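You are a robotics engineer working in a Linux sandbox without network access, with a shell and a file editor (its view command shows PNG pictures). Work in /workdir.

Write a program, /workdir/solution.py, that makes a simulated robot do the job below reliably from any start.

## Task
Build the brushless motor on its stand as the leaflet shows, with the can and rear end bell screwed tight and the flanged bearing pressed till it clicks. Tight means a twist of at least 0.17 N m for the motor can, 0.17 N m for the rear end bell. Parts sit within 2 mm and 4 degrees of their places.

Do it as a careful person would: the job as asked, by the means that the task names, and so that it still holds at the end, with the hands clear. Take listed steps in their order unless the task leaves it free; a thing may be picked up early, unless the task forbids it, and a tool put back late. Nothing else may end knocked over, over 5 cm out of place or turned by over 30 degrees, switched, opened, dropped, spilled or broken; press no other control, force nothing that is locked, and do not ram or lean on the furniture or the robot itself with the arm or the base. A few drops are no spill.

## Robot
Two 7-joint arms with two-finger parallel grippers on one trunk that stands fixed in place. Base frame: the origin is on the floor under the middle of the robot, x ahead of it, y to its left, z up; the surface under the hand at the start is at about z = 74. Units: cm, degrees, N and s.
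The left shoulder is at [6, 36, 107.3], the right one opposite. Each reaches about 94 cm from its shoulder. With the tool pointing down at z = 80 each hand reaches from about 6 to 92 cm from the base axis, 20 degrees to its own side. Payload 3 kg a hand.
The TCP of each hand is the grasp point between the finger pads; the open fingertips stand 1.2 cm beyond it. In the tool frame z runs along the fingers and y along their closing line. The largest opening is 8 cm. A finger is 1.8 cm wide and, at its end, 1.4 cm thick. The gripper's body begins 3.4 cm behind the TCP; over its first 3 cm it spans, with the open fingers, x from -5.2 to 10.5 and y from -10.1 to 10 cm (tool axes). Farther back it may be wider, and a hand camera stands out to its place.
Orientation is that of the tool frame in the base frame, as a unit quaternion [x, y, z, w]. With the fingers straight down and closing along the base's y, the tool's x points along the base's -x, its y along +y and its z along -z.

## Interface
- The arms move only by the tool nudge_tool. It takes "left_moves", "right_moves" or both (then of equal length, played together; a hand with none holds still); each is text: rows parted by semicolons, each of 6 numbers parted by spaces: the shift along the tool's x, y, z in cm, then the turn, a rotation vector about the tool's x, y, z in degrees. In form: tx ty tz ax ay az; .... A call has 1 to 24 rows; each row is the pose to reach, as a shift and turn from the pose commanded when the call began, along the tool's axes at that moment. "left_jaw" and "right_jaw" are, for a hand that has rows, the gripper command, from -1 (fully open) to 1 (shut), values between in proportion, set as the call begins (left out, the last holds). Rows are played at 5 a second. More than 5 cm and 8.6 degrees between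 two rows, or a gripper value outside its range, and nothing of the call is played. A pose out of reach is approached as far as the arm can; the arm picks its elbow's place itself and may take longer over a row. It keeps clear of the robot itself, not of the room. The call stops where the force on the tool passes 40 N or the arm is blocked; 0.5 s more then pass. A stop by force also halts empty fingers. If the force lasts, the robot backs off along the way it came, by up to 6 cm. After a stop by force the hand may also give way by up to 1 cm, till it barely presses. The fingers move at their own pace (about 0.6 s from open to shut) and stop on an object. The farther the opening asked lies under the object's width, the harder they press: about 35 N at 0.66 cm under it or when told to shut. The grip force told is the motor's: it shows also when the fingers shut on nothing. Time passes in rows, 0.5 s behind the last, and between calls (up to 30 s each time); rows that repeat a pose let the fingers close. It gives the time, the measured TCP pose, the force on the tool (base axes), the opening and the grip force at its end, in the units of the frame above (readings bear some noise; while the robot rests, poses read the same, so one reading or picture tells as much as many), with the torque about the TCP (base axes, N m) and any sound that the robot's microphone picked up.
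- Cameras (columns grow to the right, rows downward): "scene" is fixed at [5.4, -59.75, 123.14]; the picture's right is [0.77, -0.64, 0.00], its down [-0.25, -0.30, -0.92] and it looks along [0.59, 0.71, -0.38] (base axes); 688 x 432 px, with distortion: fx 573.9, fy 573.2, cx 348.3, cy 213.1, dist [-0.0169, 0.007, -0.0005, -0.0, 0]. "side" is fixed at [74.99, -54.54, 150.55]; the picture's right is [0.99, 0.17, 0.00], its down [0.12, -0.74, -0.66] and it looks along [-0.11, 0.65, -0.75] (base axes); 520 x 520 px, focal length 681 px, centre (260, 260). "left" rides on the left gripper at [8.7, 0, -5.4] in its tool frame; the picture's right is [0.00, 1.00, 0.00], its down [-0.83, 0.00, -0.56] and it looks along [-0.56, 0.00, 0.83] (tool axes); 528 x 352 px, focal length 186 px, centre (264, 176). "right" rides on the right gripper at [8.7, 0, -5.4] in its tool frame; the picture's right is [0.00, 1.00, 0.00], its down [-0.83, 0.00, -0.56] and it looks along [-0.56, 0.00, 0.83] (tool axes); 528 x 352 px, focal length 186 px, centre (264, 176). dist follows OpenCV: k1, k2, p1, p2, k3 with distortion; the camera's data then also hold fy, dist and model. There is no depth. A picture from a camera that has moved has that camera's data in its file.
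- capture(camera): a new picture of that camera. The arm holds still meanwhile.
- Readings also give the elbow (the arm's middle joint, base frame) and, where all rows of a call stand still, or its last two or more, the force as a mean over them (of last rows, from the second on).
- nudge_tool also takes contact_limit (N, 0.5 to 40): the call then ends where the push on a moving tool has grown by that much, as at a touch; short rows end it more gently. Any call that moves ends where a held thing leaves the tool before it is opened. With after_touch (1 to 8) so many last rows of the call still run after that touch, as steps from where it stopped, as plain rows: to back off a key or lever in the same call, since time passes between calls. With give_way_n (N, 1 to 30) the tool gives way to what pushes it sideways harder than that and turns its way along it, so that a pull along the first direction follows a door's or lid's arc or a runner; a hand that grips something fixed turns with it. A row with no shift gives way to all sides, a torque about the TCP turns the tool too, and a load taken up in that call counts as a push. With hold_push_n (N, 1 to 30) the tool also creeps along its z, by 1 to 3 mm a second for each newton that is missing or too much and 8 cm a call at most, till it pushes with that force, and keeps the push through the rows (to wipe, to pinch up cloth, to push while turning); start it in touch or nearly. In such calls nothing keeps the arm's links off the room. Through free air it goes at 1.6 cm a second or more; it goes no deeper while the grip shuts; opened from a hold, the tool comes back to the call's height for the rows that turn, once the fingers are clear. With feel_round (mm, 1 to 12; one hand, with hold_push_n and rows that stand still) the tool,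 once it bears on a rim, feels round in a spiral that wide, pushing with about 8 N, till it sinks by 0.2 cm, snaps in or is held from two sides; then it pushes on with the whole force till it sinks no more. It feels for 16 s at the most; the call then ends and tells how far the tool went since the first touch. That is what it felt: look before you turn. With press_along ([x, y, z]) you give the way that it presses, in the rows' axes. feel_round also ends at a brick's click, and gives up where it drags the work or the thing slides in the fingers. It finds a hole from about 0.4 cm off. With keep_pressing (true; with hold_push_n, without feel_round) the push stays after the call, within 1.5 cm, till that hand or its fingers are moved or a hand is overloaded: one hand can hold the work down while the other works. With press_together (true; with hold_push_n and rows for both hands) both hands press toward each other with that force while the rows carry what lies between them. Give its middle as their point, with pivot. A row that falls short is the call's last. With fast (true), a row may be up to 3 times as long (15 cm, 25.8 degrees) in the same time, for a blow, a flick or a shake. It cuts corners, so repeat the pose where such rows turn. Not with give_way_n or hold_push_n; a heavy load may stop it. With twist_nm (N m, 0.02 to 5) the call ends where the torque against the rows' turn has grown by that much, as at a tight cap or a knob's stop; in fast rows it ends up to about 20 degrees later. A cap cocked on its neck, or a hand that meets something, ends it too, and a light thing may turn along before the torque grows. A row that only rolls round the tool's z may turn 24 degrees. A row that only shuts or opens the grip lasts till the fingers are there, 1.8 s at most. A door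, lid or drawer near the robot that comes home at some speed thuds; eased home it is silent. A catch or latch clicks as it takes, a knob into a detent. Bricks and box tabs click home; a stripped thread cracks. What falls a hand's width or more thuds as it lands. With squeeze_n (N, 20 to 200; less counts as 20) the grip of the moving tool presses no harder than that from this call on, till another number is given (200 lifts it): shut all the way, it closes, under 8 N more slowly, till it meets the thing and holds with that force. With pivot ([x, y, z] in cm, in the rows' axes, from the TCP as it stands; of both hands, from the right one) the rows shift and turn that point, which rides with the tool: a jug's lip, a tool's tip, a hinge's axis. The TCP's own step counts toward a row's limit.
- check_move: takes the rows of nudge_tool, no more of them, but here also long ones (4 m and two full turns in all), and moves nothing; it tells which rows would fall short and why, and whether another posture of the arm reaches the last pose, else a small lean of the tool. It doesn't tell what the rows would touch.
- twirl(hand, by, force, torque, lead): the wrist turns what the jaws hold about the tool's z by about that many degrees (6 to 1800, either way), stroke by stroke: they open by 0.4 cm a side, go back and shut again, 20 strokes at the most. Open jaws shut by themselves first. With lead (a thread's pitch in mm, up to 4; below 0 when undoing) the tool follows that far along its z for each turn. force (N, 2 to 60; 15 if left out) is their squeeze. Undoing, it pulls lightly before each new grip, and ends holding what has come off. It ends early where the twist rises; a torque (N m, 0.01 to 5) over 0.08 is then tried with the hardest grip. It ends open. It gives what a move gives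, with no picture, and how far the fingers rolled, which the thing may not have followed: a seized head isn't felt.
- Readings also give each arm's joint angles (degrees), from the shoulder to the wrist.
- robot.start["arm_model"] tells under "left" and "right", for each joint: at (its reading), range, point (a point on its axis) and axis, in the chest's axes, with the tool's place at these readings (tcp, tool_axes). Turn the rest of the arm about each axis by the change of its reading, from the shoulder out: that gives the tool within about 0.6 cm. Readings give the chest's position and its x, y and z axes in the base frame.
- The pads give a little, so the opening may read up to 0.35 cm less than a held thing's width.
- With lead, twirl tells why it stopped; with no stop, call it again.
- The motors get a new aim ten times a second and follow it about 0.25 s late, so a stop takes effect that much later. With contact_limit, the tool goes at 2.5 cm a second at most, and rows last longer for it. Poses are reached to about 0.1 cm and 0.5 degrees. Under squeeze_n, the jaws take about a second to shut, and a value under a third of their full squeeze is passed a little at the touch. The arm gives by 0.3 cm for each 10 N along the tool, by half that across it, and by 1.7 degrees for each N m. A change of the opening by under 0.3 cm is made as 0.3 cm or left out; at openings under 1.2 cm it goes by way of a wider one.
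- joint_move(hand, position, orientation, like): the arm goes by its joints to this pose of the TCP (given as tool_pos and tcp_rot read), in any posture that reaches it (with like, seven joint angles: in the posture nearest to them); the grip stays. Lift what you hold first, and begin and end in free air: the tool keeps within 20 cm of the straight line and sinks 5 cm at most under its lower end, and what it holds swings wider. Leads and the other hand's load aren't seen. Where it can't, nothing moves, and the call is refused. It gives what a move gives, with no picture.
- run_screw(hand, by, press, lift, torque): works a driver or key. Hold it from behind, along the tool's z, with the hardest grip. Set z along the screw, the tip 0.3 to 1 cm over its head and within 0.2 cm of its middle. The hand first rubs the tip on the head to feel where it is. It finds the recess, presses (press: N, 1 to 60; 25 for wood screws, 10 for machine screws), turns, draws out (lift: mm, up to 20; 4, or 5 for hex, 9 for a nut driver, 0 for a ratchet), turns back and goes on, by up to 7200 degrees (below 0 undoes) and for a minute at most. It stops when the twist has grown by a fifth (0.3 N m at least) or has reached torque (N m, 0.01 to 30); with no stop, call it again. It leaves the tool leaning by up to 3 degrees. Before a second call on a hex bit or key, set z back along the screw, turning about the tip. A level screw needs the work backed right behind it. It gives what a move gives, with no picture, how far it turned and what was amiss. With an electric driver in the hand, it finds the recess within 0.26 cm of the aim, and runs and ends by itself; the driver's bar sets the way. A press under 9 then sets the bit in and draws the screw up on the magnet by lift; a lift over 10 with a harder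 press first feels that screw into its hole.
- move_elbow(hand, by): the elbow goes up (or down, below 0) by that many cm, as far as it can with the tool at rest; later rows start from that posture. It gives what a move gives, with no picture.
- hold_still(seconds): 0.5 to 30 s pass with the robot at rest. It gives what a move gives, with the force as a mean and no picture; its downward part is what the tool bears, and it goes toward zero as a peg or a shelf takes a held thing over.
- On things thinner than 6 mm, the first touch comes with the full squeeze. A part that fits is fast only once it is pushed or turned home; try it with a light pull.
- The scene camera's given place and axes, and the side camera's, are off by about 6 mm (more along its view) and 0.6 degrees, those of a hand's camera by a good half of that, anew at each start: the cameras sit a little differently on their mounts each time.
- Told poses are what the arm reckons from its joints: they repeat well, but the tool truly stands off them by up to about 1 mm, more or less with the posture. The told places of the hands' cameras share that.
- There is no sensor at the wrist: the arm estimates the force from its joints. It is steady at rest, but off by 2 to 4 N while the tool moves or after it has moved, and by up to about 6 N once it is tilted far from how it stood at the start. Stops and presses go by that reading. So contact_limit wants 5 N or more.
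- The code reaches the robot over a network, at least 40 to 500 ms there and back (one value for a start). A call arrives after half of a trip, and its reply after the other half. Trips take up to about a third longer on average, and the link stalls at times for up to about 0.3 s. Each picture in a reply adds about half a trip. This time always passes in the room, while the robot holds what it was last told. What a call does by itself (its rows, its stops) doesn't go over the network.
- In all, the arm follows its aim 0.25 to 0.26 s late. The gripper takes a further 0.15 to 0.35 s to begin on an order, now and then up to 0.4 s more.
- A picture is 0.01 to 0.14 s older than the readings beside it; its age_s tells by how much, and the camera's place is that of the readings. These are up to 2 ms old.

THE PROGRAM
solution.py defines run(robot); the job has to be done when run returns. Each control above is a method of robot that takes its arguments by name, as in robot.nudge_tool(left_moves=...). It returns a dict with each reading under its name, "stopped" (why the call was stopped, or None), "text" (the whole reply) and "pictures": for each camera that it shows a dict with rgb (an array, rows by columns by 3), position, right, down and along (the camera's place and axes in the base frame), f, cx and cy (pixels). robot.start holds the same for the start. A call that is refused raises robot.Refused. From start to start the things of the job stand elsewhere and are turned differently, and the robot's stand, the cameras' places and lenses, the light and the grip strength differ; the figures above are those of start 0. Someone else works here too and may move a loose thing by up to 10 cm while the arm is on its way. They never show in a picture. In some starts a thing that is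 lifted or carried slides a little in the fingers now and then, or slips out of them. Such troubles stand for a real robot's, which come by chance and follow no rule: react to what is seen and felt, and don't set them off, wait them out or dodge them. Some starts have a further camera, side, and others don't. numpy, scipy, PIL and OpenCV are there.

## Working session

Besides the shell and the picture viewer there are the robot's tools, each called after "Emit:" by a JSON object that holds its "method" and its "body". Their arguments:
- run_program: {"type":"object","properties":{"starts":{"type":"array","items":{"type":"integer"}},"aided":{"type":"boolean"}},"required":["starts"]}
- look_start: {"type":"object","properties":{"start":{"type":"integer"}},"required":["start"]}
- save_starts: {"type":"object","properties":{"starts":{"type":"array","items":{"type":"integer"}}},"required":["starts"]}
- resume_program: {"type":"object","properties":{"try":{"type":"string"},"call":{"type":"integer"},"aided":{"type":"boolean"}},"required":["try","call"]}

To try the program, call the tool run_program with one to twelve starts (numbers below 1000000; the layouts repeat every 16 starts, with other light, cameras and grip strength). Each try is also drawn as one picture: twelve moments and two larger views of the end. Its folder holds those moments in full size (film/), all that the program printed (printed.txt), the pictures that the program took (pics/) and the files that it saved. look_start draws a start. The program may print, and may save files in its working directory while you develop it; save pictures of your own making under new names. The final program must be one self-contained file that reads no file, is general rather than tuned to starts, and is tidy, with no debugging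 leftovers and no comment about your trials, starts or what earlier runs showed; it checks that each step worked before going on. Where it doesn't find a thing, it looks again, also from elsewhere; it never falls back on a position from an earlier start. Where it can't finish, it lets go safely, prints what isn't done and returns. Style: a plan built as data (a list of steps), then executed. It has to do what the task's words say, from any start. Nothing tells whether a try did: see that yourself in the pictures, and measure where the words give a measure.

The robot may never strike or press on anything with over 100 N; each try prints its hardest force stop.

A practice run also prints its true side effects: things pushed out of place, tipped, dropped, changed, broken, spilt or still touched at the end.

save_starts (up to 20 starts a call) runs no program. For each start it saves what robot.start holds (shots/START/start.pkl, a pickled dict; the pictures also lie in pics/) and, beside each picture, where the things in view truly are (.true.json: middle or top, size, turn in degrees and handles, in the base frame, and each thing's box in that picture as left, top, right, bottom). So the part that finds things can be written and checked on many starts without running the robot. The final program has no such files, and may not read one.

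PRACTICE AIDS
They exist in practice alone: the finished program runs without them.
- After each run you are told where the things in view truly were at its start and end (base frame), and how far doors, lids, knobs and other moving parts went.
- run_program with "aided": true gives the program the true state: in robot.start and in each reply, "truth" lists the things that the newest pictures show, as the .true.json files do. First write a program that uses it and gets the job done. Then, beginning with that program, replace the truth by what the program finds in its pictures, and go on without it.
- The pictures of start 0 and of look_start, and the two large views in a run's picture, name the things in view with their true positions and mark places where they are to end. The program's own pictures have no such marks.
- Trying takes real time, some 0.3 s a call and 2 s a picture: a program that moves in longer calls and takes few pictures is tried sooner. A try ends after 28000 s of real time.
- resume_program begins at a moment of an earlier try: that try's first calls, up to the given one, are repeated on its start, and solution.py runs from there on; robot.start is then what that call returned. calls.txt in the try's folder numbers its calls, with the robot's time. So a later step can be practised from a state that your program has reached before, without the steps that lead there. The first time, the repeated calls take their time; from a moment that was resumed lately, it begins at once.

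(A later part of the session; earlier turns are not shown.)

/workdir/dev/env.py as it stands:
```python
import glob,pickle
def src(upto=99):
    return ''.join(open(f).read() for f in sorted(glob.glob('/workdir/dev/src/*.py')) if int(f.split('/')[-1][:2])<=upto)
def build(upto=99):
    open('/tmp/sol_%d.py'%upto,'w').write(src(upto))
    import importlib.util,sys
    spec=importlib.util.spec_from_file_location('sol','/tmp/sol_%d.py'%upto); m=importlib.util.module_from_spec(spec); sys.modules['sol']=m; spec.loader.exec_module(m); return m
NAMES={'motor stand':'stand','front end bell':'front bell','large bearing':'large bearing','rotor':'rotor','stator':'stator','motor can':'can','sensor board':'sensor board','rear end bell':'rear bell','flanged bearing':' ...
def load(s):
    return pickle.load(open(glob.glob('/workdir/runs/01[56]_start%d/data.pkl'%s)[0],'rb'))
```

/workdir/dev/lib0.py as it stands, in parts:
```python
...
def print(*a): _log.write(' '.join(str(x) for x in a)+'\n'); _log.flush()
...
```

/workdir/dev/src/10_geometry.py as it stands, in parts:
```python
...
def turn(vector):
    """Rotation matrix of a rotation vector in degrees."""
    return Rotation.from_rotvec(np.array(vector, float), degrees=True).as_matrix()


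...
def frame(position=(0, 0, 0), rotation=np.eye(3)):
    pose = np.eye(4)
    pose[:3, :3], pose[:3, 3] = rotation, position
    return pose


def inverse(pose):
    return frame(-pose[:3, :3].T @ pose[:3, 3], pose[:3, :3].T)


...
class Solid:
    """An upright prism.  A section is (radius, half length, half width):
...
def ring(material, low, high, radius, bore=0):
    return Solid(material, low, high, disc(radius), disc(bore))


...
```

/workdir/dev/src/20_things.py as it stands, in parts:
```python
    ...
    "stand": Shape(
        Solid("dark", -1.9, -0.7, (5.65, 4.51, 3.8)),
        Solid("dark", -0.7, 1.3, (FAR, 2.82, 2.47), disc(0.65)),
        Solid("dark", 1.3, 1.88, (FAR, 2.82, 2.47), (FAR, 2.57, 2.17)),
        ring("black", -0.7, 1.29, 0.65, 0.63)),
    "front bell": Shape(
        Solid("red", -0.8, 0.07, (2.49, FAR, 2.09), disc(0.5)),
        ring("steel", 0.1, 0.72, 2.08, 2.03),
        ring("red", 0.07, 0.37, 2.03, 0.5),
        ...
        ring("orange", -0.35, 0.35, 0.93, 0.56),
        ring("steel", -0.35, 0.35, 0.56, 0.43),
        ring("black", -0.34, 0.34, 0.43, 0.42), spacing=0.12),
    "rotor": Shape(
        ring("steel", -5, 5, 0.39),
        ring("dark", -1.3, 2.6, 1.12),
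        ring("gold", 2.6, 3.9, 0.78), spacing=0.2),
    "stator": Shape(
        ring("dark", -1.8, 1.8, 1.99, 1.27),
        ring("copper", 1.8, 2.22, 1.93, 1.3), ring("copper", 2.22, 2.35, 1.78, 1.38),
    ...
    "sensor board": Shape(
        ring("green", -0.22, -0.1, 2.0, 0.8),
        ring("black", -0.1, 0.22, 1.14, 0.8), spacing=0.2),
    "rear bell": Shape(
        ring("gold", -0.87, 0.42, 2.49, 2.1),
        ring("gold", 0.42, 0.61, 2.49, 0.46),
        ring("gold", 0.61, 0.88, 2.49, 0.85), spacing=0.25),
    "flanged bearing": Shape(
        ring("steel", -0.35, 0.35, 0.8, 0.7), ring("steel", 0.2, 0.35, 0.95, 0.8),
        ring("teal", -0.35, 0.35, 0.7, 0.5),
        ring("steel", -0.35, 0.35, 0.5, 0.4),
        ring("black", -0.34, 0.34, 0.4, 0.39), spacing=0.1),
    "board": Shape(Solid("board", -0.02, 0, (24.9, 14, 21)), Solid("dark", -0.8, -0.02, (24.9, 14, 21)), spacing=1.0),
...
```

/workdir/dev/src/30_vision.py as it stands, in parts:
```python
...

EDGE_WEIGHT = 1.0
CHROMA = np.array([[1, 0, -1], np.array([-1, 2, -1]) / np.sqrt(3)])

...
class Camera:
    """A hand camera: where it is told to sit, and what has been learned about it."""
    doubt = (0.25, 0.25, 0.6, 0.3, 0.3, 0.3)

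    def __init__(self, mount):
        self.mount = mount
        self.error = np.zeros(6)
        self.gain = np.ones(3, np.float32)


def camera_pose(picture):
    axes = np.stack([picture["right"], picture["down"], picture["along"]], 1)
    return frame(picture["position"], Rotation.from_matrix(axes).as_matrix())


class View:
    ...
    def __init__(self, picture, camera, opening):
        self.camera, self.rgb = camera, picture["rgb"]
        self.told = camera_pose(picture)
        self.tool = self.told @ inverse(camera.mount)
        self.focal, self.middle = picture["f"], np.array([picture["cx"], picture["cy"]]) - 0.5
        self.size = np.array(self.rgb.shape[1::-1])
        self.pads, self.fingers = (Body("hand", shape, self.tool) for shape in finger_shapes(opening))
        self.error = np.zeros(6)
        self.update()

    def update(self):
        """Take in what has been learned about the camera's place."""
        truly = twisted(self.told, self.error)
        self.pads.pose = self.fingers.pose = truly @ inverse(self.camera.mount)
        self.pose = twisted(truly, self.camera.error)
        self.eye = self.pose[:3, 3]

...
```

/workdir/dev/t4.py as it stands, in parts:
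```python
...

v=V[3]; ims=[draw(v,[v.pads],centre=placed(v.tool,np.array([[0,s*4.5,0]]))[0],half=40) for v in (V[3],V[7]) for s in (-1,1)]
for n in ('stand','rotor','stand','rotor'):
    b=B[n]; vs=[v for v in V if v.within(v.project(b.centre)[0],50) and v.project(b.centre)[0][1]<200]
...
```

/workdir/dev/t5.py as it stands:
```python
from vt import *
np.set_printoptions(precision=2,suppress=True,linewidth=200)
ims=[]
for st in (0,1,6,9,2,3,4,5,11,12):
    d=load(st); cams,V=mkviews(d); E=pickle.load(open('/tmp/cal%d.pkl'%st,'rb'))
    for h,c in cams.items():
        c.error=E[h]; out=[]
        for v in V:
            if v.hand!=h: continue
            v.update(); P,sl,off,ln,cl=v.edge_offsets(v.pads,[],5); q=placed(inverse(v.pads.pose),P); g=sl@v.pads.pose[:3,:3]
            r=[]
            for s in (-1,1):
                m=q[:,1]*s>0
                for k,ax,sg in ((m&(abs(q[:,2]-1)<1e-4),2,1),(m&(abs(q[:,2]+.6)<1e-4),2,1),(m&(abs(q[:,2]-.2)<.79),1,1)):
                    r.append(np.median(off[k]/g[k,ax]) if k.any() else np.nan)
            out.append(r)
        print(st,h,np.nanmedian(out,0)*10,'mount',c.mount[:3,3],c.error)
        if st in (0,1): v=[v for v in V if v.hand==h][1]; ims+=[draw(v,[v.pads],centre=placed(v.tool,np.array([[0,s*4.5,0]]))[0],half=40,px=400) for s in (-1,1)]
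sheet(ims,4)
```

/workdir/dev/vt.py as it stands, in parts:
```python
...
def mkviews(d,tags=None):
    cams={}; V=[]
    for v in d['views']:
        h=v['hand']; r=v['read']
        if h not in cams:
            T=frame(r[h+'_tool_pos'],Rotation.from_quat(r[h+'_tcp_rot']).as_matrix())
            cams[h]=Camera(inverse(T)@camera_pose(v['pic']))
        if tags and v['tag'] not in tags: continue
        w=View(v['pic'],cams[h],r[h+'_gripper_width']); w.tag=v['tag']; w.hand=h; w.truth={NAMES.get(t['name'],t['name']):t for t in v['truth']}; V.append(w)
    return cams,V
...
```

```bash
cd /workdir/dev && python - <<'E'
s=open('src/30_vision.py').read()
s=s.replace('''    """A hand camera: where it is told to sit, and what has been learned about it."""''','''    """What has been learned about a hand camera: how far off its mount it sits, and its white balance."""''')
s=s.replace('''    def __init__(self, mount):
        self.mount = mount
''','''    def __init__(self):
''').replace("inverse(camera.mount)","inverse(MOUNT)").replace("inverse(self.camera.mount)","inverse(MOUNT)")
s=s.replace("EDGE_WEIGHT = 1.0\n","MOUNT = frame((8.655, 0, -5.29), turn(-34.26 * Y) @ turn(90 * UP))\nEDGE_WEIGHT = 1.0\n")
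open('src/30_vision.py','w').write(s)
s=open('vt.py').read()
s=s.replace("Camera(inverse(T)@camera_pose(v['pic']))","Camera()")
open('vt.py','w').write(s)
s=open('src/20_things.py').read()
for a,b in (('Solid("dark", -1.9, -0.7, (5.65, 4.51, 3.8))','Solid("dark", -1.9, -0.68, (5.64, 4.52, 3.81))'),('Solid("dark", -0.7, 1.3,','Solid("dark", -0.68, 1.3,'),('1.3, 1.88,','1.3, 1.85,'),('ring("black", -0.7,','ring("black", -0.68,'),
 ('ring("steel", 0.1, 0.72, 2.08, 2.03)','ring("steel", 0.12, 0.72, 2.09, 2.03)'),('(2.49, FAR, 2.09)','(2.48, FAR, 2.08)'),
 ('0.56, 0.43)','0.56, 0.39)'),('0.34, 0.43, 0.42)','0.34, 0.39, 0.38)'),('0.7, 0.5)','0.7, 0.48)'),('0.35, 0.5, 0.4)','0.35, 0.48, 0.385)'),('0.34, 0.4, 0.39)','0.34, 0.385, 0.375)'),
 ('-5, 5, 0.39','-5, 4.97, 0.38'),('-1.3, 2.6, 1.12','-1.25, 2.49, 1.12'),('2.6, 3.9, 0.78','2.49, 3.84, 0.78'),
 ('-0.22, -0.1, 2.0, 0.8','-0.2, -0.09, 1.995, 0.8'),('"black", -0.1, 0.22, 1.14, 0.8','"black", -0.09, 0.2, 1.14, 0.8'),
 ('-0.87, 0.42, 2.49','-0.87, 0.48, 2.48'),('0.42, 0.61, 2.49, 0.46','0.48, 0.61, 2.48, 0.45'),('0.61, 0.88, 2.49','0.61, 0.87, 2.48'),('1.8, 1.8, 1.99','1.8, 1.8, 1.98'),('2.22','2.2'),('2.35','2.33')):
    assert a in s,a
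    s=s.replace(a,b)
open('src/20_things.py','w').write(s)
s=open('t4.py').read(); s=s[:s.index("\nv=V[3]; ims")]; open('t4.py','w').write(s)
s=open('t5.py').read().replace(",'mount',c.mount[:3,3],c.error",""); open('t5.py','w').write(s)
E
python -c "
from vt import *; print(MOUNT.round(3))"; python t4.py 0 1 6 9 2 3 4 5 11 12 | grep -E '^ |pads|rotor'; python t5.py
```

```text
[[ 0.    -0.826 -0.563  8.655]
 [ 1.     0.     0.     0.   ]
 [ 0.    -0.563  0.826 -5.29 ]
 [ 0.     0.     0.     1.   ]]
    stand 0.73 front b 0.85 large b 0.90 rotor 0.91 stator 0.79 sensor  0.65 flanged 0.56 board 0.93
    stand 0.87 front b 0.74 large b 0.90 rotor 0.89 stator 0.76 sensor  0.71 rear be 0.95 flanged 0.69 board 0.86
    stand 0.86 front b 0.81 large b 0.92 rotor 0.88 sensor  0.69 rear be 0.94 flanged 0.54 board 0.90
    stand 0.73 front b 0.84 large b 0.88 rotor 0.92 stator 0.77 sensor  0.67 rear be 0.96 flanged 0.62 board 0.86
    stand 0.80 large b 0.90 rotor 0.91 stator 0.79 sensor  0.69 rear be 0.96 flanged 0.46 board 0.92
    stand 0.75 front b 0.74 large b 0.90 rotor 0.92 stator 0.77 sensor  0.68 flanged 0.47 board 0.89
    stand 0.71 front b 0.81 large b 0.89 rotor 0.93 stator 0.76 sensor  0.67 flanged 0.58 board 0.89
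    stand 0.92 front b 0.82 large b 0.89 rotor 0.91 stator 0.78 sensor  0.67 rear be 0.98 flanged 0.55 board 0.95
    stand 0.90 large b 0.94 rotor 0.91 stator 0.79 sensor  0.71 rear be 0.98 flanged 0.55 board 0.93
    stand 0.82 front b 0.76 large b 0.85 rotor 0.92 stator 0.76 sensor  0.66 rear be 0.91 flanged 0.38 board 0.93
pads x -0.88 -0.6 n 1480 clear 1349 -> -0.880 z -0.573 mad 0.74
pads x 0.88 1.0 n 1479 clear 1469 -> 0.880 z 0.929 mad 0.49
pads y 4.84 None n 304 clear 304 -> 4.929 z None mad 0.38
pads y 4.85 None n 2018 clear 2018 -> 4.937 z None mad 0.34
pads y 4.86 None n 638 clear 638 -> 4.943 z None mad 0.38
rotor r 0.38 None n 806 clear 397 -> 0.369 z None mad 0.28
rotor r 0.38 4.97 n 300 clear 228 -> 0.361 z 4.926 mad 0.31
rotor r 0.78 None n 1100 clear 762 -> 0.776 z None mad 0.21
rotor r 0.78 2.49 n 1677 clear 1279 -> 0.784 z 2.494 mad 0.22
rotor r 0.78 3.84 n 1308 clear 894 -> 0.789 z 3.807 mad 0.21
rotor r 1.12 None n 2950 clear 2005 -> 1.116 z None mad 0.15
rotor r 1.12 -1.25 n 2684 clear 1849 -> 1.115 z -1.243 mad 0.22
rotor r 1.12 2.49 n 1515 clear 1029 -> 1.128 z 2.409 mad 0.20
0 left [-0.18  0.75 -0.45 -0.31  0.78  1.27]
0 right [-0.79  0.25 -0.96 -0.86  0.05  0.94]
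1 left [-0.67  0.68 -0.25 -0.64  0.63  1.06]
1 right [-0.29  0.62 -1.19 -0.01  0.75  0.81]
6 left [-0.87 -0.02 -1.01 -0.94 -0.06  0.65]
6 right [-1.24  0.08 -0.73 -1.15  0.06  0.83]
9 left [-0.48  0.89 -0.65 -0.49  0.93  0.74]
9 right [-0.56  0.44 -1.08 -0.26  0.37  1.08]
2 left [-1.32 -0.13 -0.95 -1.62 -0.21  0.36]
2 right [-1.2  -0.05 -0.91 -1.15 -0.14  0.91]
3 left [-1.18 -0.38 -1.21 -1.3  -0.37  0.79]
3 right [-1.06  0.04 -0.98 -0.91  0.16  0.6 ]
4 left [-1.1   0.21 -0.79 -1.09  0.37  0.55]
4 right [-0.95 -0.09 -1.   -1.02 -0.19  0.77]
5 left [-0.56  0.79 -0.54 -0.58  0.58  0.93]
5 right [-0.65  0.2  -1.06 -0.52  0.28  1.  ]
11 left [-0.26  0.8  -1.21 -0.36  0.77  0.84]
11 right [-0.83  0.19 -0.96 -0.78  0.25  1.08]
12 left [-0.4   0.42 -0.99 -0.52  0.25  0.88]
12 right [-1.08  0.25 -0.7  -1.33  0.28  0.6 ]
```

```bash
cd /workdir; ls; ls dev dev/src; cat dev/src/10_geometry.py
```

```text
dev
pics
runs
shots
solution.py
start0
v
dev:
crops.py
data.py
e1.py
e10.py
e11.py
e12.py
e13.py
e2.py
e3.py
e4.py
e5.py
e6.py
e7.py
e8.py
e9.py
env.py
hand_overlay.py
lib0.py
mont.py
src
t1.py
t2.py
t3.py
t4.py
t5.py
t6.py
vt.py

dev/src:
10_geometry.py
20_things.py
30_vision.py
"""Build the brushless motor on its stand.

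The hand cameras find every part by fitting simple solid models to the
pictures.  The job itself is the list of steps in PLAN, which run() works
through, checking each step before it goes on.  Units: cm, degrees, N.
"""
import itertools
from dataclasses import dataclass, field

import cv2
import numpy as np
from scipy.spatial.transform import Rotation

# ---------------------------------------------------------------- poses

FAR = 1e3
X, Y, UP = np.eye(3)


def unit(vectors):
    return vectors / (np.linalg.norm(vectors, axis=-1, keepdims=True) + 1e-12)


def turn(vector):
    """Rotation matrix of a rotation vector in degrees."""
    return Rotation.from_rotvec(np.array(vector, float), degrees=True).as_matrix()


def turn_of(matrix):
    return Rotation.from_matrix(matrix).as_rotvec(degrees=True)


def swing(start, end):
    """Rotation vector of the shortest turn from one direction to another."""
    axis = np.cross(start, end)
    return unit(axis) * np.degrees(np.arctan2(np.linalg.norm(axis), np.dot(start, end)))


def angle_between(first, second):
    return np.degrees(np.arccos(np.clip(np.dot(unit(first), unit(second)), -1, 1)))


def heading(vector):
    return np.degrees(np.arctan2(vector[1], vector[0]))


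def wrapped(angle, period=360):
    return (angle + period / 2) % period - period / 2


def frame(position=(0, 0, 0), rotation=np.eye(3)):
    pose = np.eye(4)
    pose[:3, :3], pose[:3, 3] = rotation, position
    return pose


def inverse(pose):
    return frame(-pose[:3, :3].T @ pose[:3, 3], pose[:3, :3].T)


def shifted(pose, shift):
    return frame(pose[:3, 3] + shift, pose[:3, :3])


def placed(poses, points):
    """Points of a frame (or of each of a stack of frames) in the frame above it."""
    return points @ np.swapaxes(poses[..., :3, :3], -1, -2) + poses[..., None, :3, 3]


def twisted(pose, twist):
    """A pose shifted (cm) and turned (degrees) along its own axes."""
    return pose @ frame(twist[:3], turn(twist[3:]))


def twist_between(start, end):
    step = inverse(start) @ end
    return np.concatenate([step[:3, 3], turn_of(step[:3, :3])])


def grid(*axes):
    return np.array(list(itertools.product(*axes)), float)


# ---------------------------------------------------------------- shapes

@dataclass
class Solid:
    """An upright prism.  A section is (radius, half length, half width):
    what a circle and a rectangle have in common.  The inner one is hollow."""
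    material: str
    low: float
    high: float
    outer: tuple
    inner: tuple = (0, 0, 0)
    middle: tuple = (0, 0)


def disc(radius):
    return (radius, FAR, FAR)


def ring(material, low, high, radius, bore=0):
    return Solid(material, low, high, disc(radius), disc(bore))


def box(material, xs, ys, zs):
    return Solid(material, *zs, (FAR, np.ptp(xs) / 2, np.ptp(ys) / 2), middle=(np.mean(xs), np.mean(ys)))


def outline(section, spacing):
    """Points round a section, its corners among them."""
    radius, length, width = section
    corner = np.arctan2(width, length)
    count = max(24, 4 * int(2 * min(radius, max(length, width)) / spacing))
    angles = np.linspace(0, 2 * np.pi, count, endpoint=False) + 0.01
    angles = np.sort(np.r_[angles, corner, np.pi - corner, np.pi + corner, 2 * np.pi - corner])
    rays = np.c_[np.cos(angles), np.sin(angles)]
    return rays * np.minimum(radius, (np.array([length, width]) / np.abs(rays)).min(1))[:, None]


def section_gap(sections, flat):
    """Signed distance of points [N, S, 2] from S sections."""
    over = np.abs(flat) - sections[:, 1:]
    to_box = np.linalg.norm(np.maximum(over, 0), axis=-1) + np.minimum(over.max(-1), 0)
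    return np.maximum(np.linalg.norm(flat, axis=-1) - sections[:, 0], to_box)


def section_span(sections, origins, rays):
    """Where N rays enter and leave S sections; they miss where they enter last."""
    square = (rays[:, :2] ** 2).sum(1)[:, None]
    along = rays[:, :2] @ origins.T
    root = np.sqrt(np.maximum(along ** 2 - square * ((origins ** 2).sum(1) - sections[:, 0] ** 2), 0))
    enter, leave = (-along - root) / square, (-along + root) / square
    for axis in (0, 1):
        middle = -origins[:, axis] / rays[:, axis, None]
        half = sections[:, 1 + axis] / np.abs(rays[:, axis, None])
        enter, leave = np.maximum(enter, middle - half), np.minimum(leave, middle + half)
    return enter, leave


class Shape:
    """A rigid thing made of solids, sampled for drawing, fitting and clearance."""

    def __init__(self, *solids, spacing=0.3):
        self.solids, self.spacing = solids, spacing
        self.low, self.high, self.outer, self.inner, self.middle = (
            np.array([getattr(solid, key) for solid in solids], float)
            for key in ("low", "high", "outer", "inner", "middle"))
        self.materials = np.array([MATERIALS.index(solid.material) for solid in solids])
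        self.rims = [(outline(section, spacing) + solid.middle, solid)
                     for solid in solids for section in (solid.outer, solid.inner) if min(section) > 0]
        self.skin, self.normals, self.paint = self._sample_skin()
        self.bottom, self.top = self.low.min(), self.high.max()
        self.radius = max(np.linalg.norm(rim, axis=1).max() for rim, _ in self.rims)
        self.extent = np.hypot(self.radius, max(-self.bottom, self.top))

    def _sample_skin(self):
        """Evenly spread surface points that face outward, with normals and materials."""
        points, normals, paint = [], [], []
        for solid, material in zip(self.solids, self.materials):
            rim = outline(solid.outer, self.spacing)
            edge = np.roll(rim, -1, 0) - np.roll(rim, 1, 0)
            outward = unit(np.c_[edge[:, 1], -edge[:, 0], np.zeros(len(rim))])
            layers = max(1, round((solid.high - solid.low) / self.spacing))
            heights = solid.low + (solid.high - solid.low) * (np.arange(layers) + 0.5) / layers
            faces = [(rim, height, outward) for height in heights]
            cap = grid(*(np.linspace(-half, half, 2 + int(2 * half / self.spacing)) for half in 0.97 * rim.max(0)))
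            inside = section_gap(np.array([solid.outer, solid.inner]), cap[:, None])
            cap = cap[(inside[:, 0] < 0) & (inside[:, 1] > 0)]
            faces += [(cap, solid.low, -UP), (cap, solid.high, UP)]
            for flat, height, normal in faces:
                points.append(np.c_[flat + solid.middle, np.full(len(flat), height)])
                normals.append(np.broadcast_to(normal, points[-1].shape))
                paint.append(np.full(len(flat), material))
        points, normals, paint = (np.concatenate(rows) for rows in (points, normals, paint))
        bare = self.gap(points + 0.04 * normals, hollow=True) > 0
        return points[bare], normals[bare], paint[bare]

    def gap(self, points, hollow=False):
        """Signed distance of points from the shape."""
        flat = points[:, None, :2] - self.middle
        side = section_gap(self.outer, flat)
        if hollow:
            side = np.maximum(side, np.where(self.inner[:, 0] > 0, -section_gap(self.inner, flat), -FAR))
        end = np.maximum(self.low - points[:, 2:], points[:, 2:] - self.high)
        return (np.hypot(np.maximum(side, 0), np.maximum(end, 0)) + np.minimum(np.maximum(side, end), 0)).min(1)

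    def cast(self, origin, rays):
        """Depth and material of what rays from one point hit first (FAR for a miss)."""
        rays = np.where(np.abs(rays) < 1e-9, 1e-9, rays)
        ends = (np.array([self.low, self.high])[:, None] - origin[2]) / rays[:, 2:]
        enter, leave = section_span(self.outer, origin[:2] - self.middle, rays)
        enter, leave = np.maximum(enter, ends.min(0)), np.minimum(leave, ends.max(0))
        bore_in, bore_out = section_span(self.inner, origin[:2] - self.middle, rays)
        depth = np.where((bore_in < enter) & (enter < bore_out), bore_out, enter)
        depth = np.where((depth < leave) & (depth > 0), depth, FAR)
        return depth.min(1), self.materials[depth.argmin(1)]

    def edges(self, eye):
        """Points and directions of the rims, and of the sides as they stand out from the eye."""
        points, directions = [], []
        for rim, solid in self.rims:
            before, after = unit(rim - np.roll(rim, 1, 0)), unit(np.roll(rim, -1, 0) - rim)
            smooth = (before * after).sum(1) > 0.9
            for height in (solid.low, solid.high):
                points.append(np.c_[rim, np.full(len(rim), height)][smooth])
                directions.append(np.c_[before + after, np.zeros(len(rim))][smooth])
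            sight, ahead = rim - eye[:2], solid.middle - eye[:2]
            bearing = np.arctan2(sight @ (-ahead[1], ahead[0]), sight @ ahead)
            heights = np.arange(solid.low + self.spacing / 2, solid.high - self.spacing / 4, self.spacing)
            for corner in rim[[bearing.argmin(), bearing.argmax()]]:
                points.append(np.c_[np.tile(corner, (len(heights), 1)), heights])
                directions.append(np.tile(UP, (len(heights), 1)))
        return np.concatenate(points), np.concatenate(directions)
```

```bash
cd /workdir; cat dev/src/20_things.py; cat dev/src/30_vision.py
```

```text
# ---------------------------------------------------------------- the things

# Material: hue and its latitude (degrees), range of saturation and range of brightness after
# white balance, and for the plain ones a tone (how light they are beside each other).
COLOURS = {
    "other": (0, 180, 1, 2, 0, 300, 0.5),
    "table": (120, 22, 0.05, 0.14, 45, 160, 0),
    "board": (180, 20, 0.045, 0.11, 85, 220, 1),
    "paper": (0, 180, -1, 0.04, 100, 300, 1),
    "steel": (0, 180, -1, 0.05, 65, 300, 0.5),
    "dark": (185, 45, 0.015, 0.16, 0, 80, -1),
    "black": (0, 180, -1, 0.12, 0, 45, -2),
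    "red": (-34, 11, 0.25, 1, 15, 220, None),
    "gold": (16, 12, 0.12, 1, 30, 260, None),
    "blue": (187, 14, 0.22, 1, 20, 220, None),
    "copper": (-13, 11, 0.15, 1, 25, 220, None),
    "orange": (-9, 14, 0.06, 1, 45, 220, None),
    "green": (107, 16, 0.16, 1, 15, 130, None),
    "teal": (140, 22, 0.035, 1, 45, 220, None),
}
MATERIALS = list(COLOURS)

SHAPES = {
    "stand": Shape(
        Solid("dark", -1.9, -0.68, (5.64, 4.52, 3.81)),
        Solid("dark", -0.68, 1.3, (FAR, 2.82, 2.47), disc(0.65)),
        Solid("dark", 1.3, 1.85, (FAR, 2.82, 2.47), (FAR, 2.57, 2.17)),
        ring("black", -0.68, 1.29, 0.65, 0.63)),
    "front bell": Shape(
        Solid("red", -0.8, 0.07, (2.48, FAR, 2.08), disc(0.5)),
        ring("steel", 0.12, 0.72, 2.09, 2.03),
        ring("red", 0.07, 0.37, 2.03, 0.5),
        ring("red", 0.37, 0.8, 2.03, 1.15), spacing=0.2),
    "large bearing": Shape(
        ring("steel", -0.35, 0.35, 1.1, 0.93),
        ring("orange", -0.35, 0.35, 0.93, 0.56),
        ring("steel", -0.35, 0.35, 0.56, 0.39),
        ring("black", -0.34, 0.34, 0.39, 0.38), spacing=0.12),
    "rotor": Shape(
        ring("steel", -5, 4.97, 0.38),
        ring("dark", -1.25, 2.49, 1.12),
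        ring("gold", 2.49, 3.84, 0.78), spacing=0.2),
    "stator": Shape(
        ring("dark", -1.8, 1.8, 1.98, 1.27),
        ring("copper", 1.8, 2.2, 1.93, 1.3), ring("copper", 2.2, 2.33, 1.78, 1.38),
        ring("copper", -2.2, -1.8, 1.93, 1.3), ring("copper", -2.33, -2.2, 1.78, 1.38), spacing=0.25),
    "can": Shape(
        ring("blue", -3.15, 2.55, 2.5, 2.1),
        ring("steel", 2.6, 3.05, 2.08, 2.03),
        ring("blue", 2.55, 3.15, 2.03, 1.3)),
    "sensor board": Shape(
        ring("green", -0.2, -0.09, 1.995, 0.8),
        ring("black", -0.09, 0.2, 1.14, 0.8), spacing=0.2),
    "rear bell": Shape(
        ring("gold", -0.87, 0.48, 2.48, 2.1),
        ring("gold", 0.48, 0.61, 2.48, 0.45),
        ring("gold", 0.61, 0.87, 2.48, 0.85), spacing=0.25),
    "flanged bearing": Shape(
        ring("steel", -0.35, 0.35, 0.8, 0.7), ring("steel", 0.2, 0.35, 0.95, 0.8),
        ring("teal", -0.35, 0.35, 0.7, 0.48),
        ring("steel", -0.35, 0.35, 0.48, 0.385),
        ring("black", -0.34, 0.34, 0.385, 0.375), spacing=0.1),
    "board": Shape(Solid("board", -0.02, 0, (24.9, 14, 21)), Solid("dark", -0.8, -0.02, (24.9, 14, 21)), spacing=1.0),
    "table": Shape(box("table", (-60, 60), (-70, 70), (-3, 0)), spacing=10),
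}

LEAFLET_LEAN = 30


def finger_shapes(opening):
    """The pads of a hand, and what else of it stands in its camera's view."""
    pads, rest = [], [box("other", (-2.2, 2.1), (-10.2, 10.2), (-6, -3.5))]
    for side in (-1, 1):
        def across(inner, outer):
            return side * (opening / 2 + inner), side * (opening / 2 + outer)
        pads.append(box("black", (-0.88, 0.88), across(0.25, 0.85), (-0.6, 1.0)))
        rest += [box("black", (-0.89, 0.89), across(-0.05, 0.25), (-0.61, 1.01)),
                 box("steel", (-0.87, 0.87), across(0.85, 1.3), (-0.65, 0.99)),
                 box("steel", (-0.87, 0.87), across(1.0, 2.0), (-1.7, -0.65)),
                 box("other", (-1.05, 1.05), across(1.3, 2.6), (-2.6, -1.4)),
                 box("other", (-1.1, 1.1), across(0.9, 2.9), (-3.5, -2.6))]
    return Shape(*pads, spacing=0.15), Shape(*rest, spacing=3)


@dataclass(eq=False)
class Body:
    """A thing in the room."""
    name: str
    shape: Shape
    pose: np.ndarray

    @property
    def centre(self):
        return self.pose[:3, 3]

    @property
    def axis(self):
        return self.pose[:3, 2]

    def gap(self, points):
        return self.shape.gap(placed(inverse(self.pose), points))

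    def skin(self):
        return placed(self.pose, self.shape.skin)


# ---------------------------------------------------------------- pictures

MOUNT = frame((8.655, 0, -5.29), turn(-34.26 * Y) @ turn(90 * UP))
EDGE_WEIGHT = 1.0
CHROMA = np.array([[1, 0, -1], np.array([-1, 2, -1]) / np.sqrt(3)])


def ramp(values, start, width):
    return np.clip(0.5 + (values - start) / width, 0, 1)


def contrast(first, second):
    """The colour direction in which one material exceeds another; zero where none can be trusted."""
    def tint(colour):
        hue = np.radians(colour[0])
        return np.array([np.cos(hue), np.sin(hue)]) @ CHROMA / np.sqrt(2) * (colour[-1] is None)
    if first[-1] is None or second[-1] is None:
        return tint(first) - tint(second)
    return np.full(3, 0.25 * np.sign(first[-1] - second[-1]) * (abs(first[-1] - second[-1]) > 0.6))


CONTRAST = np.array([[contrast(first, second) for second in COLOURS.values()] for first in COLOURS.values()])


class Camera:
    """What has been learned about a hand camera: how far off its mount it sits, and its white balance."""
    doubt = (0.25, 0.25, 0.6, 0.3, 0.3, 0.3)

    def __init__(self):
        self.error = np.zeros(6)
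        self.gain = np.ones(3, np.float32)


def camera_pose(picture):
    axes = np.stack([picture["right"], picture["down"], picture["along"]], 1)
    return frame(picture["position"], Rotation.from_matrix(axes).as_matrix())


class View:
    """One picture of a hand camera; its own error is that of the arm's reckoning."""
    doubt = (0.025, 0.025, 0.025, 0.04, 0.04, 0.04)

    def __init__(self, picture, camera, opening):
        self.camera, self.rgb = camera, picture["rgb"]
        self.told = camera_pose(picture)
        self.tool = self.told @ inverse(MOUNT)
        self.focal, self.middle = picture["f"], np.array([picture["cx"], picture["cy"]]) - 0.5
        self.size = np.array(self.rgb.shape[1::-1])
        self.pads, self.fingers = (Body("hand", shape, self.tool) for shape in finger_shapes(opening))
        self.error = np.zeros(6)
        self.update()

    def update(self):
        """Take in what has been learned about the camera's place."""
        truly = twisted(self.told, self.error)
        self.pads.pose = self.fingers.pose = truly @ inverse(MOUNT)
        self.pose = twisted(truly, self.camera.error)
        self.eye = self.pose[:3, 3]

    def project(self, points):
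        local = (points - self.eye) @ self.pose[:3, :3]
        depth = local[..., 2]
        return self.middle + self.focal * local[..., :2] / np.maximum(depth, 0.1)[..., None], depth

    def rays(self, pixels):
        return np.c_[(pixels - self.middle) / self.focal, np.ones(len(pixels))] @ self.pose[:3, :3].T

    def ground(self, pixels, height):
        rays = self.rays(pixels)
        return self.eye + rays * ((height - self.eye[2]) / np.minimum(rays[:, 2], -1e-3))[:, None]

    def within(self, pixels, margin=0):
        return ((pixels >= margin) & (pixels <= self.size - 1 - margin)).all(-1)

    def cast(self, pixels, bodies):
        """Depth, material and number of the body that each pixel would show."""
        rays = self.rays(pixels)
        depth, material, owner = np.full(len(rays), FAR), np.zeros(len(rays), int), np.full(len(rays), -1)
        for number, body in enumerate(bodies):
            miss = np.linalg.norm(np.cross(unit(rays), body.centre - self.eye), axis=1)
            near = np.flatnonzero(miss < body.shape.extent)
            if len(near):
                axes = body.pose[:3, :3]
                hit, paint = body.shape.cast((self.eye - body.centre) @ axes, rays[near] @ axes)
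                front = hit < depth[near]
                depth[near[front]], material[near[front]], owner[near[front]] = hit[front], paint[front], number
        return depth, material, owner

    def likeness(self):
        """How well each pixel matches each material, from 0 to 1: [material, row, column]."""
        colour = cv2.GaussianBlur(self.rgb * self.camera.gain, (0, 0), 0.7) + 6
        light = colour.mean(2)
        chroma = colour @ CHROMA.T.astype(np.float32) / (3 * light[..., None])
        saturation, hue = cv2.cartToPolar(chroma[..., 0], chroma[..., 1], angleInDegrees=True)
        return np.stack([
            ramp(-np.abs(wrapped(hue - centre)), -latitude - 20 * (latitude == 180), latitude / 2 if latitude < 180 else 1)
            * ramp(saturation, low, abs(low) / 2) * ramp(-saturation, -high, high / 2)
            * ramp(light, dim, dim / 3 + 1) * ramp(-light, -bright, bright / 3)
            for centre, latitude, low, high, dim, bright, _ in COLOURS.values()]).astype(np.float16)

    def edge_offsets(self, body, others, reach):
        """Look for the body's edges within `reach` pixels of where its pose puts them.

        Gives the edge points, how their pixels move with them, how far off the
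        picture has them, how much edge each stands for, and how clear it is there.
        """
        points, directions = body.shape.edges((self.eye - body.centre) @ body.pose[:3, :3])
        points, directions = placed(body.pose, points), unit(directions) @ body.pose[:3, :3].T
        pixels, depth = self.project(points)
        tangent = (self.project(points + 0.01 * directions)[0] - pixels) / 0.01
        normal = unit(tangent)[:, ::-1] * (1, -1)
        keep = np.flatnonzero(self.within(pixels, reach + 3) & (depth > 2))
        scene = [body] + [other for other in (self.pads, self.fingers, *others) if other is not body]
        back, front = (self.cast(pixels[keep] + side * normal[keep], scene) for side in (-0.2, 0.2))
        colour = CONTRAST[back[1], front[1]]
        nearest = np.minimum(back[0], front[0])
        own = np.where(back[0] < front[0], back[2], front[2]) == 0
        shows = own & (np.abs(nearest - depth[keep]) < 0.45) & colour.any(1)
        if body is not self.pads:
            for side in (-1.5, 1.5):
                hand = self.cast(pixels[keep] + side * normal[keep], [self.pads, self.fingers])[0]
                shows &= hand > depth[keep] + 3
        keep, colour = keep[shows], colour[shows]
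        if not len(keep):
            return np.zeros((0, 3)), np.zeros((0, 3)), *np.zeros((3, 0))
        points, pixels, depth, normal = points[keep], pixels[keep], depth[keep], normal[keep]

        steps = np.arange(-round(2 * reach) - 4, round(2 * reach) + 5) / 2
        probes = (pixels[:, None] + steps[:, None] * normal[:, None]).astype(np.float32)
        profile = cv2.remap(self.rgb.astype(np.float32), probes, None, cv2.INTER_LINEAR) * self.camera.gain
        level = profile.mean((1, 2)) + 20
        profile = np.einsum("nsc,nc->ns", profile, colour) / level[:, None]
        drop = sum(weight * (profile[:, 3 - k:len(steps) - 3 - k] - profile[:, 3 + k:len(steps) - 3 + k])
                   for k, weight in ((1, 0.4), (2, 0.4), (3, 0.2)))
        steps = steps[3:-3]
        best = 1 + (drop * np.exp(-0.4 * (steps / reach) ** 2))[:, 1:-1].argmax(1)
        before, peak, after = (drop[np.arange(len(drop)), best + k] for k in (-1, 0, 1))
        offset = steps[best] + np.clip(0.25 * (before - after) / np.minimum(before - 2 * peak + after, -1e-6), -0.5, 0.5)

        slope = np.c_[self.focal * normal, -((pixels - self.middle) * normal).sum(1)] / depth[:, None]
        length = np.minimum(np.linalg.norm(tangent[keep], axis=1) * body.shape.spacing, 2) / 2
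        return points, slope @ self.pose[:3, :3].T, offset, length, np.clip(peak / 0.15, 0, 1) ** 2


def fit(views, free, others=(), axes=np.eye(3), reaches=(4, 3, 2, 1.5, 1.5), calibrate=False):
    """Move bodies till their edges lie on those in the pictures.

    `free` pairs each body with the doubt of its present pose (cm and degrees along
    `axes`).  To calibrate, the cameras' mounts and the views' places are fitted too.
    """
    bodies = [body for body, _ in free]
    eyes = list(dict.fromkeys(view.camera for view in views)) + list(views) if calibrate else []
    doubt = np.concatenate([doubt for _, doubt in free] + [eye.doubt for eye in eyes])
    moved = np.concatenate([np.zeros(6 * len(bodies))] + [eye.error for eye in eyes])
    for reach in reaches:
        rows, offsets, weights = [], [], []
        for view in views:
            for body in bodies + [view.pads] * calibrate:
                points, slope, offset, length, clear = view.edge_offsets(body, [*bodies, *others], reach)
                row = np.zeros((len(points), len(bodies + eyes), 6))
                for number, block in enumerate(bodies + eyes):
                    if block is body:
                        row[:, number] = motion_rows(points - body.centre, slope, axes)
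                    elif block is view.camera or (block is view and body is not view.pads):
                        row[:, number] = -motion_rows(points - view.eye, slope, view.pose[:3, :3])
                rows.append(row.reshape(len(points), len(doubt)))
                offsets.append(offset)
                weights.append(EDGE_WEIGHT * length * clear)
        rows, offsets, weights = (np.concatenate(column) for column in (rows, offsets, weights))
        step = np.zeros(len(doubt))
        for _ in range(4):
            weighted = rows.T * (weights / (1 + ((offsets - rows @ step) / (0.3 * reach)) ** 2))
            step = np.linalg.solve(weighted @ rows + np.diag(doubt ** -2.0), weighted @ offsets - moved / doubt ** 2)
        moved += step
        for body, twist in zip(bodies, step.reshape(-1, 6)):
            body.pose = frame(body.centre + axes @ twist[:3], turn(axes @ twist[3:]) @ body.pose[:3, :3])
        for eye, error in zip(eyes, moved.reshape(-1, 6)[len(bodies):]):
            eye.error = error.copy()
        for view in views:
            view.update()


def motion_rows(arms, slope, axes):
    """How far edge points move in the picture for a shift along and a turn about the axes."""
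    return np.c_[slope @ axes, np.radians(np.cross(arms, slope)) @ axes]


def agreement(views, body, others=()):
    """The share of the body's edges that the pictures bear out, and how much edge they show."""
    found = total = 0
    for view in views:
        _, _, offset, length, clear = view.edge_offsets(body, others, 2)
        found += (length * np.sqrt(clear) * (np.abs(offset) < 1)).sum()
        total += length.sum()
    return found / (total + 1e-9), total
```

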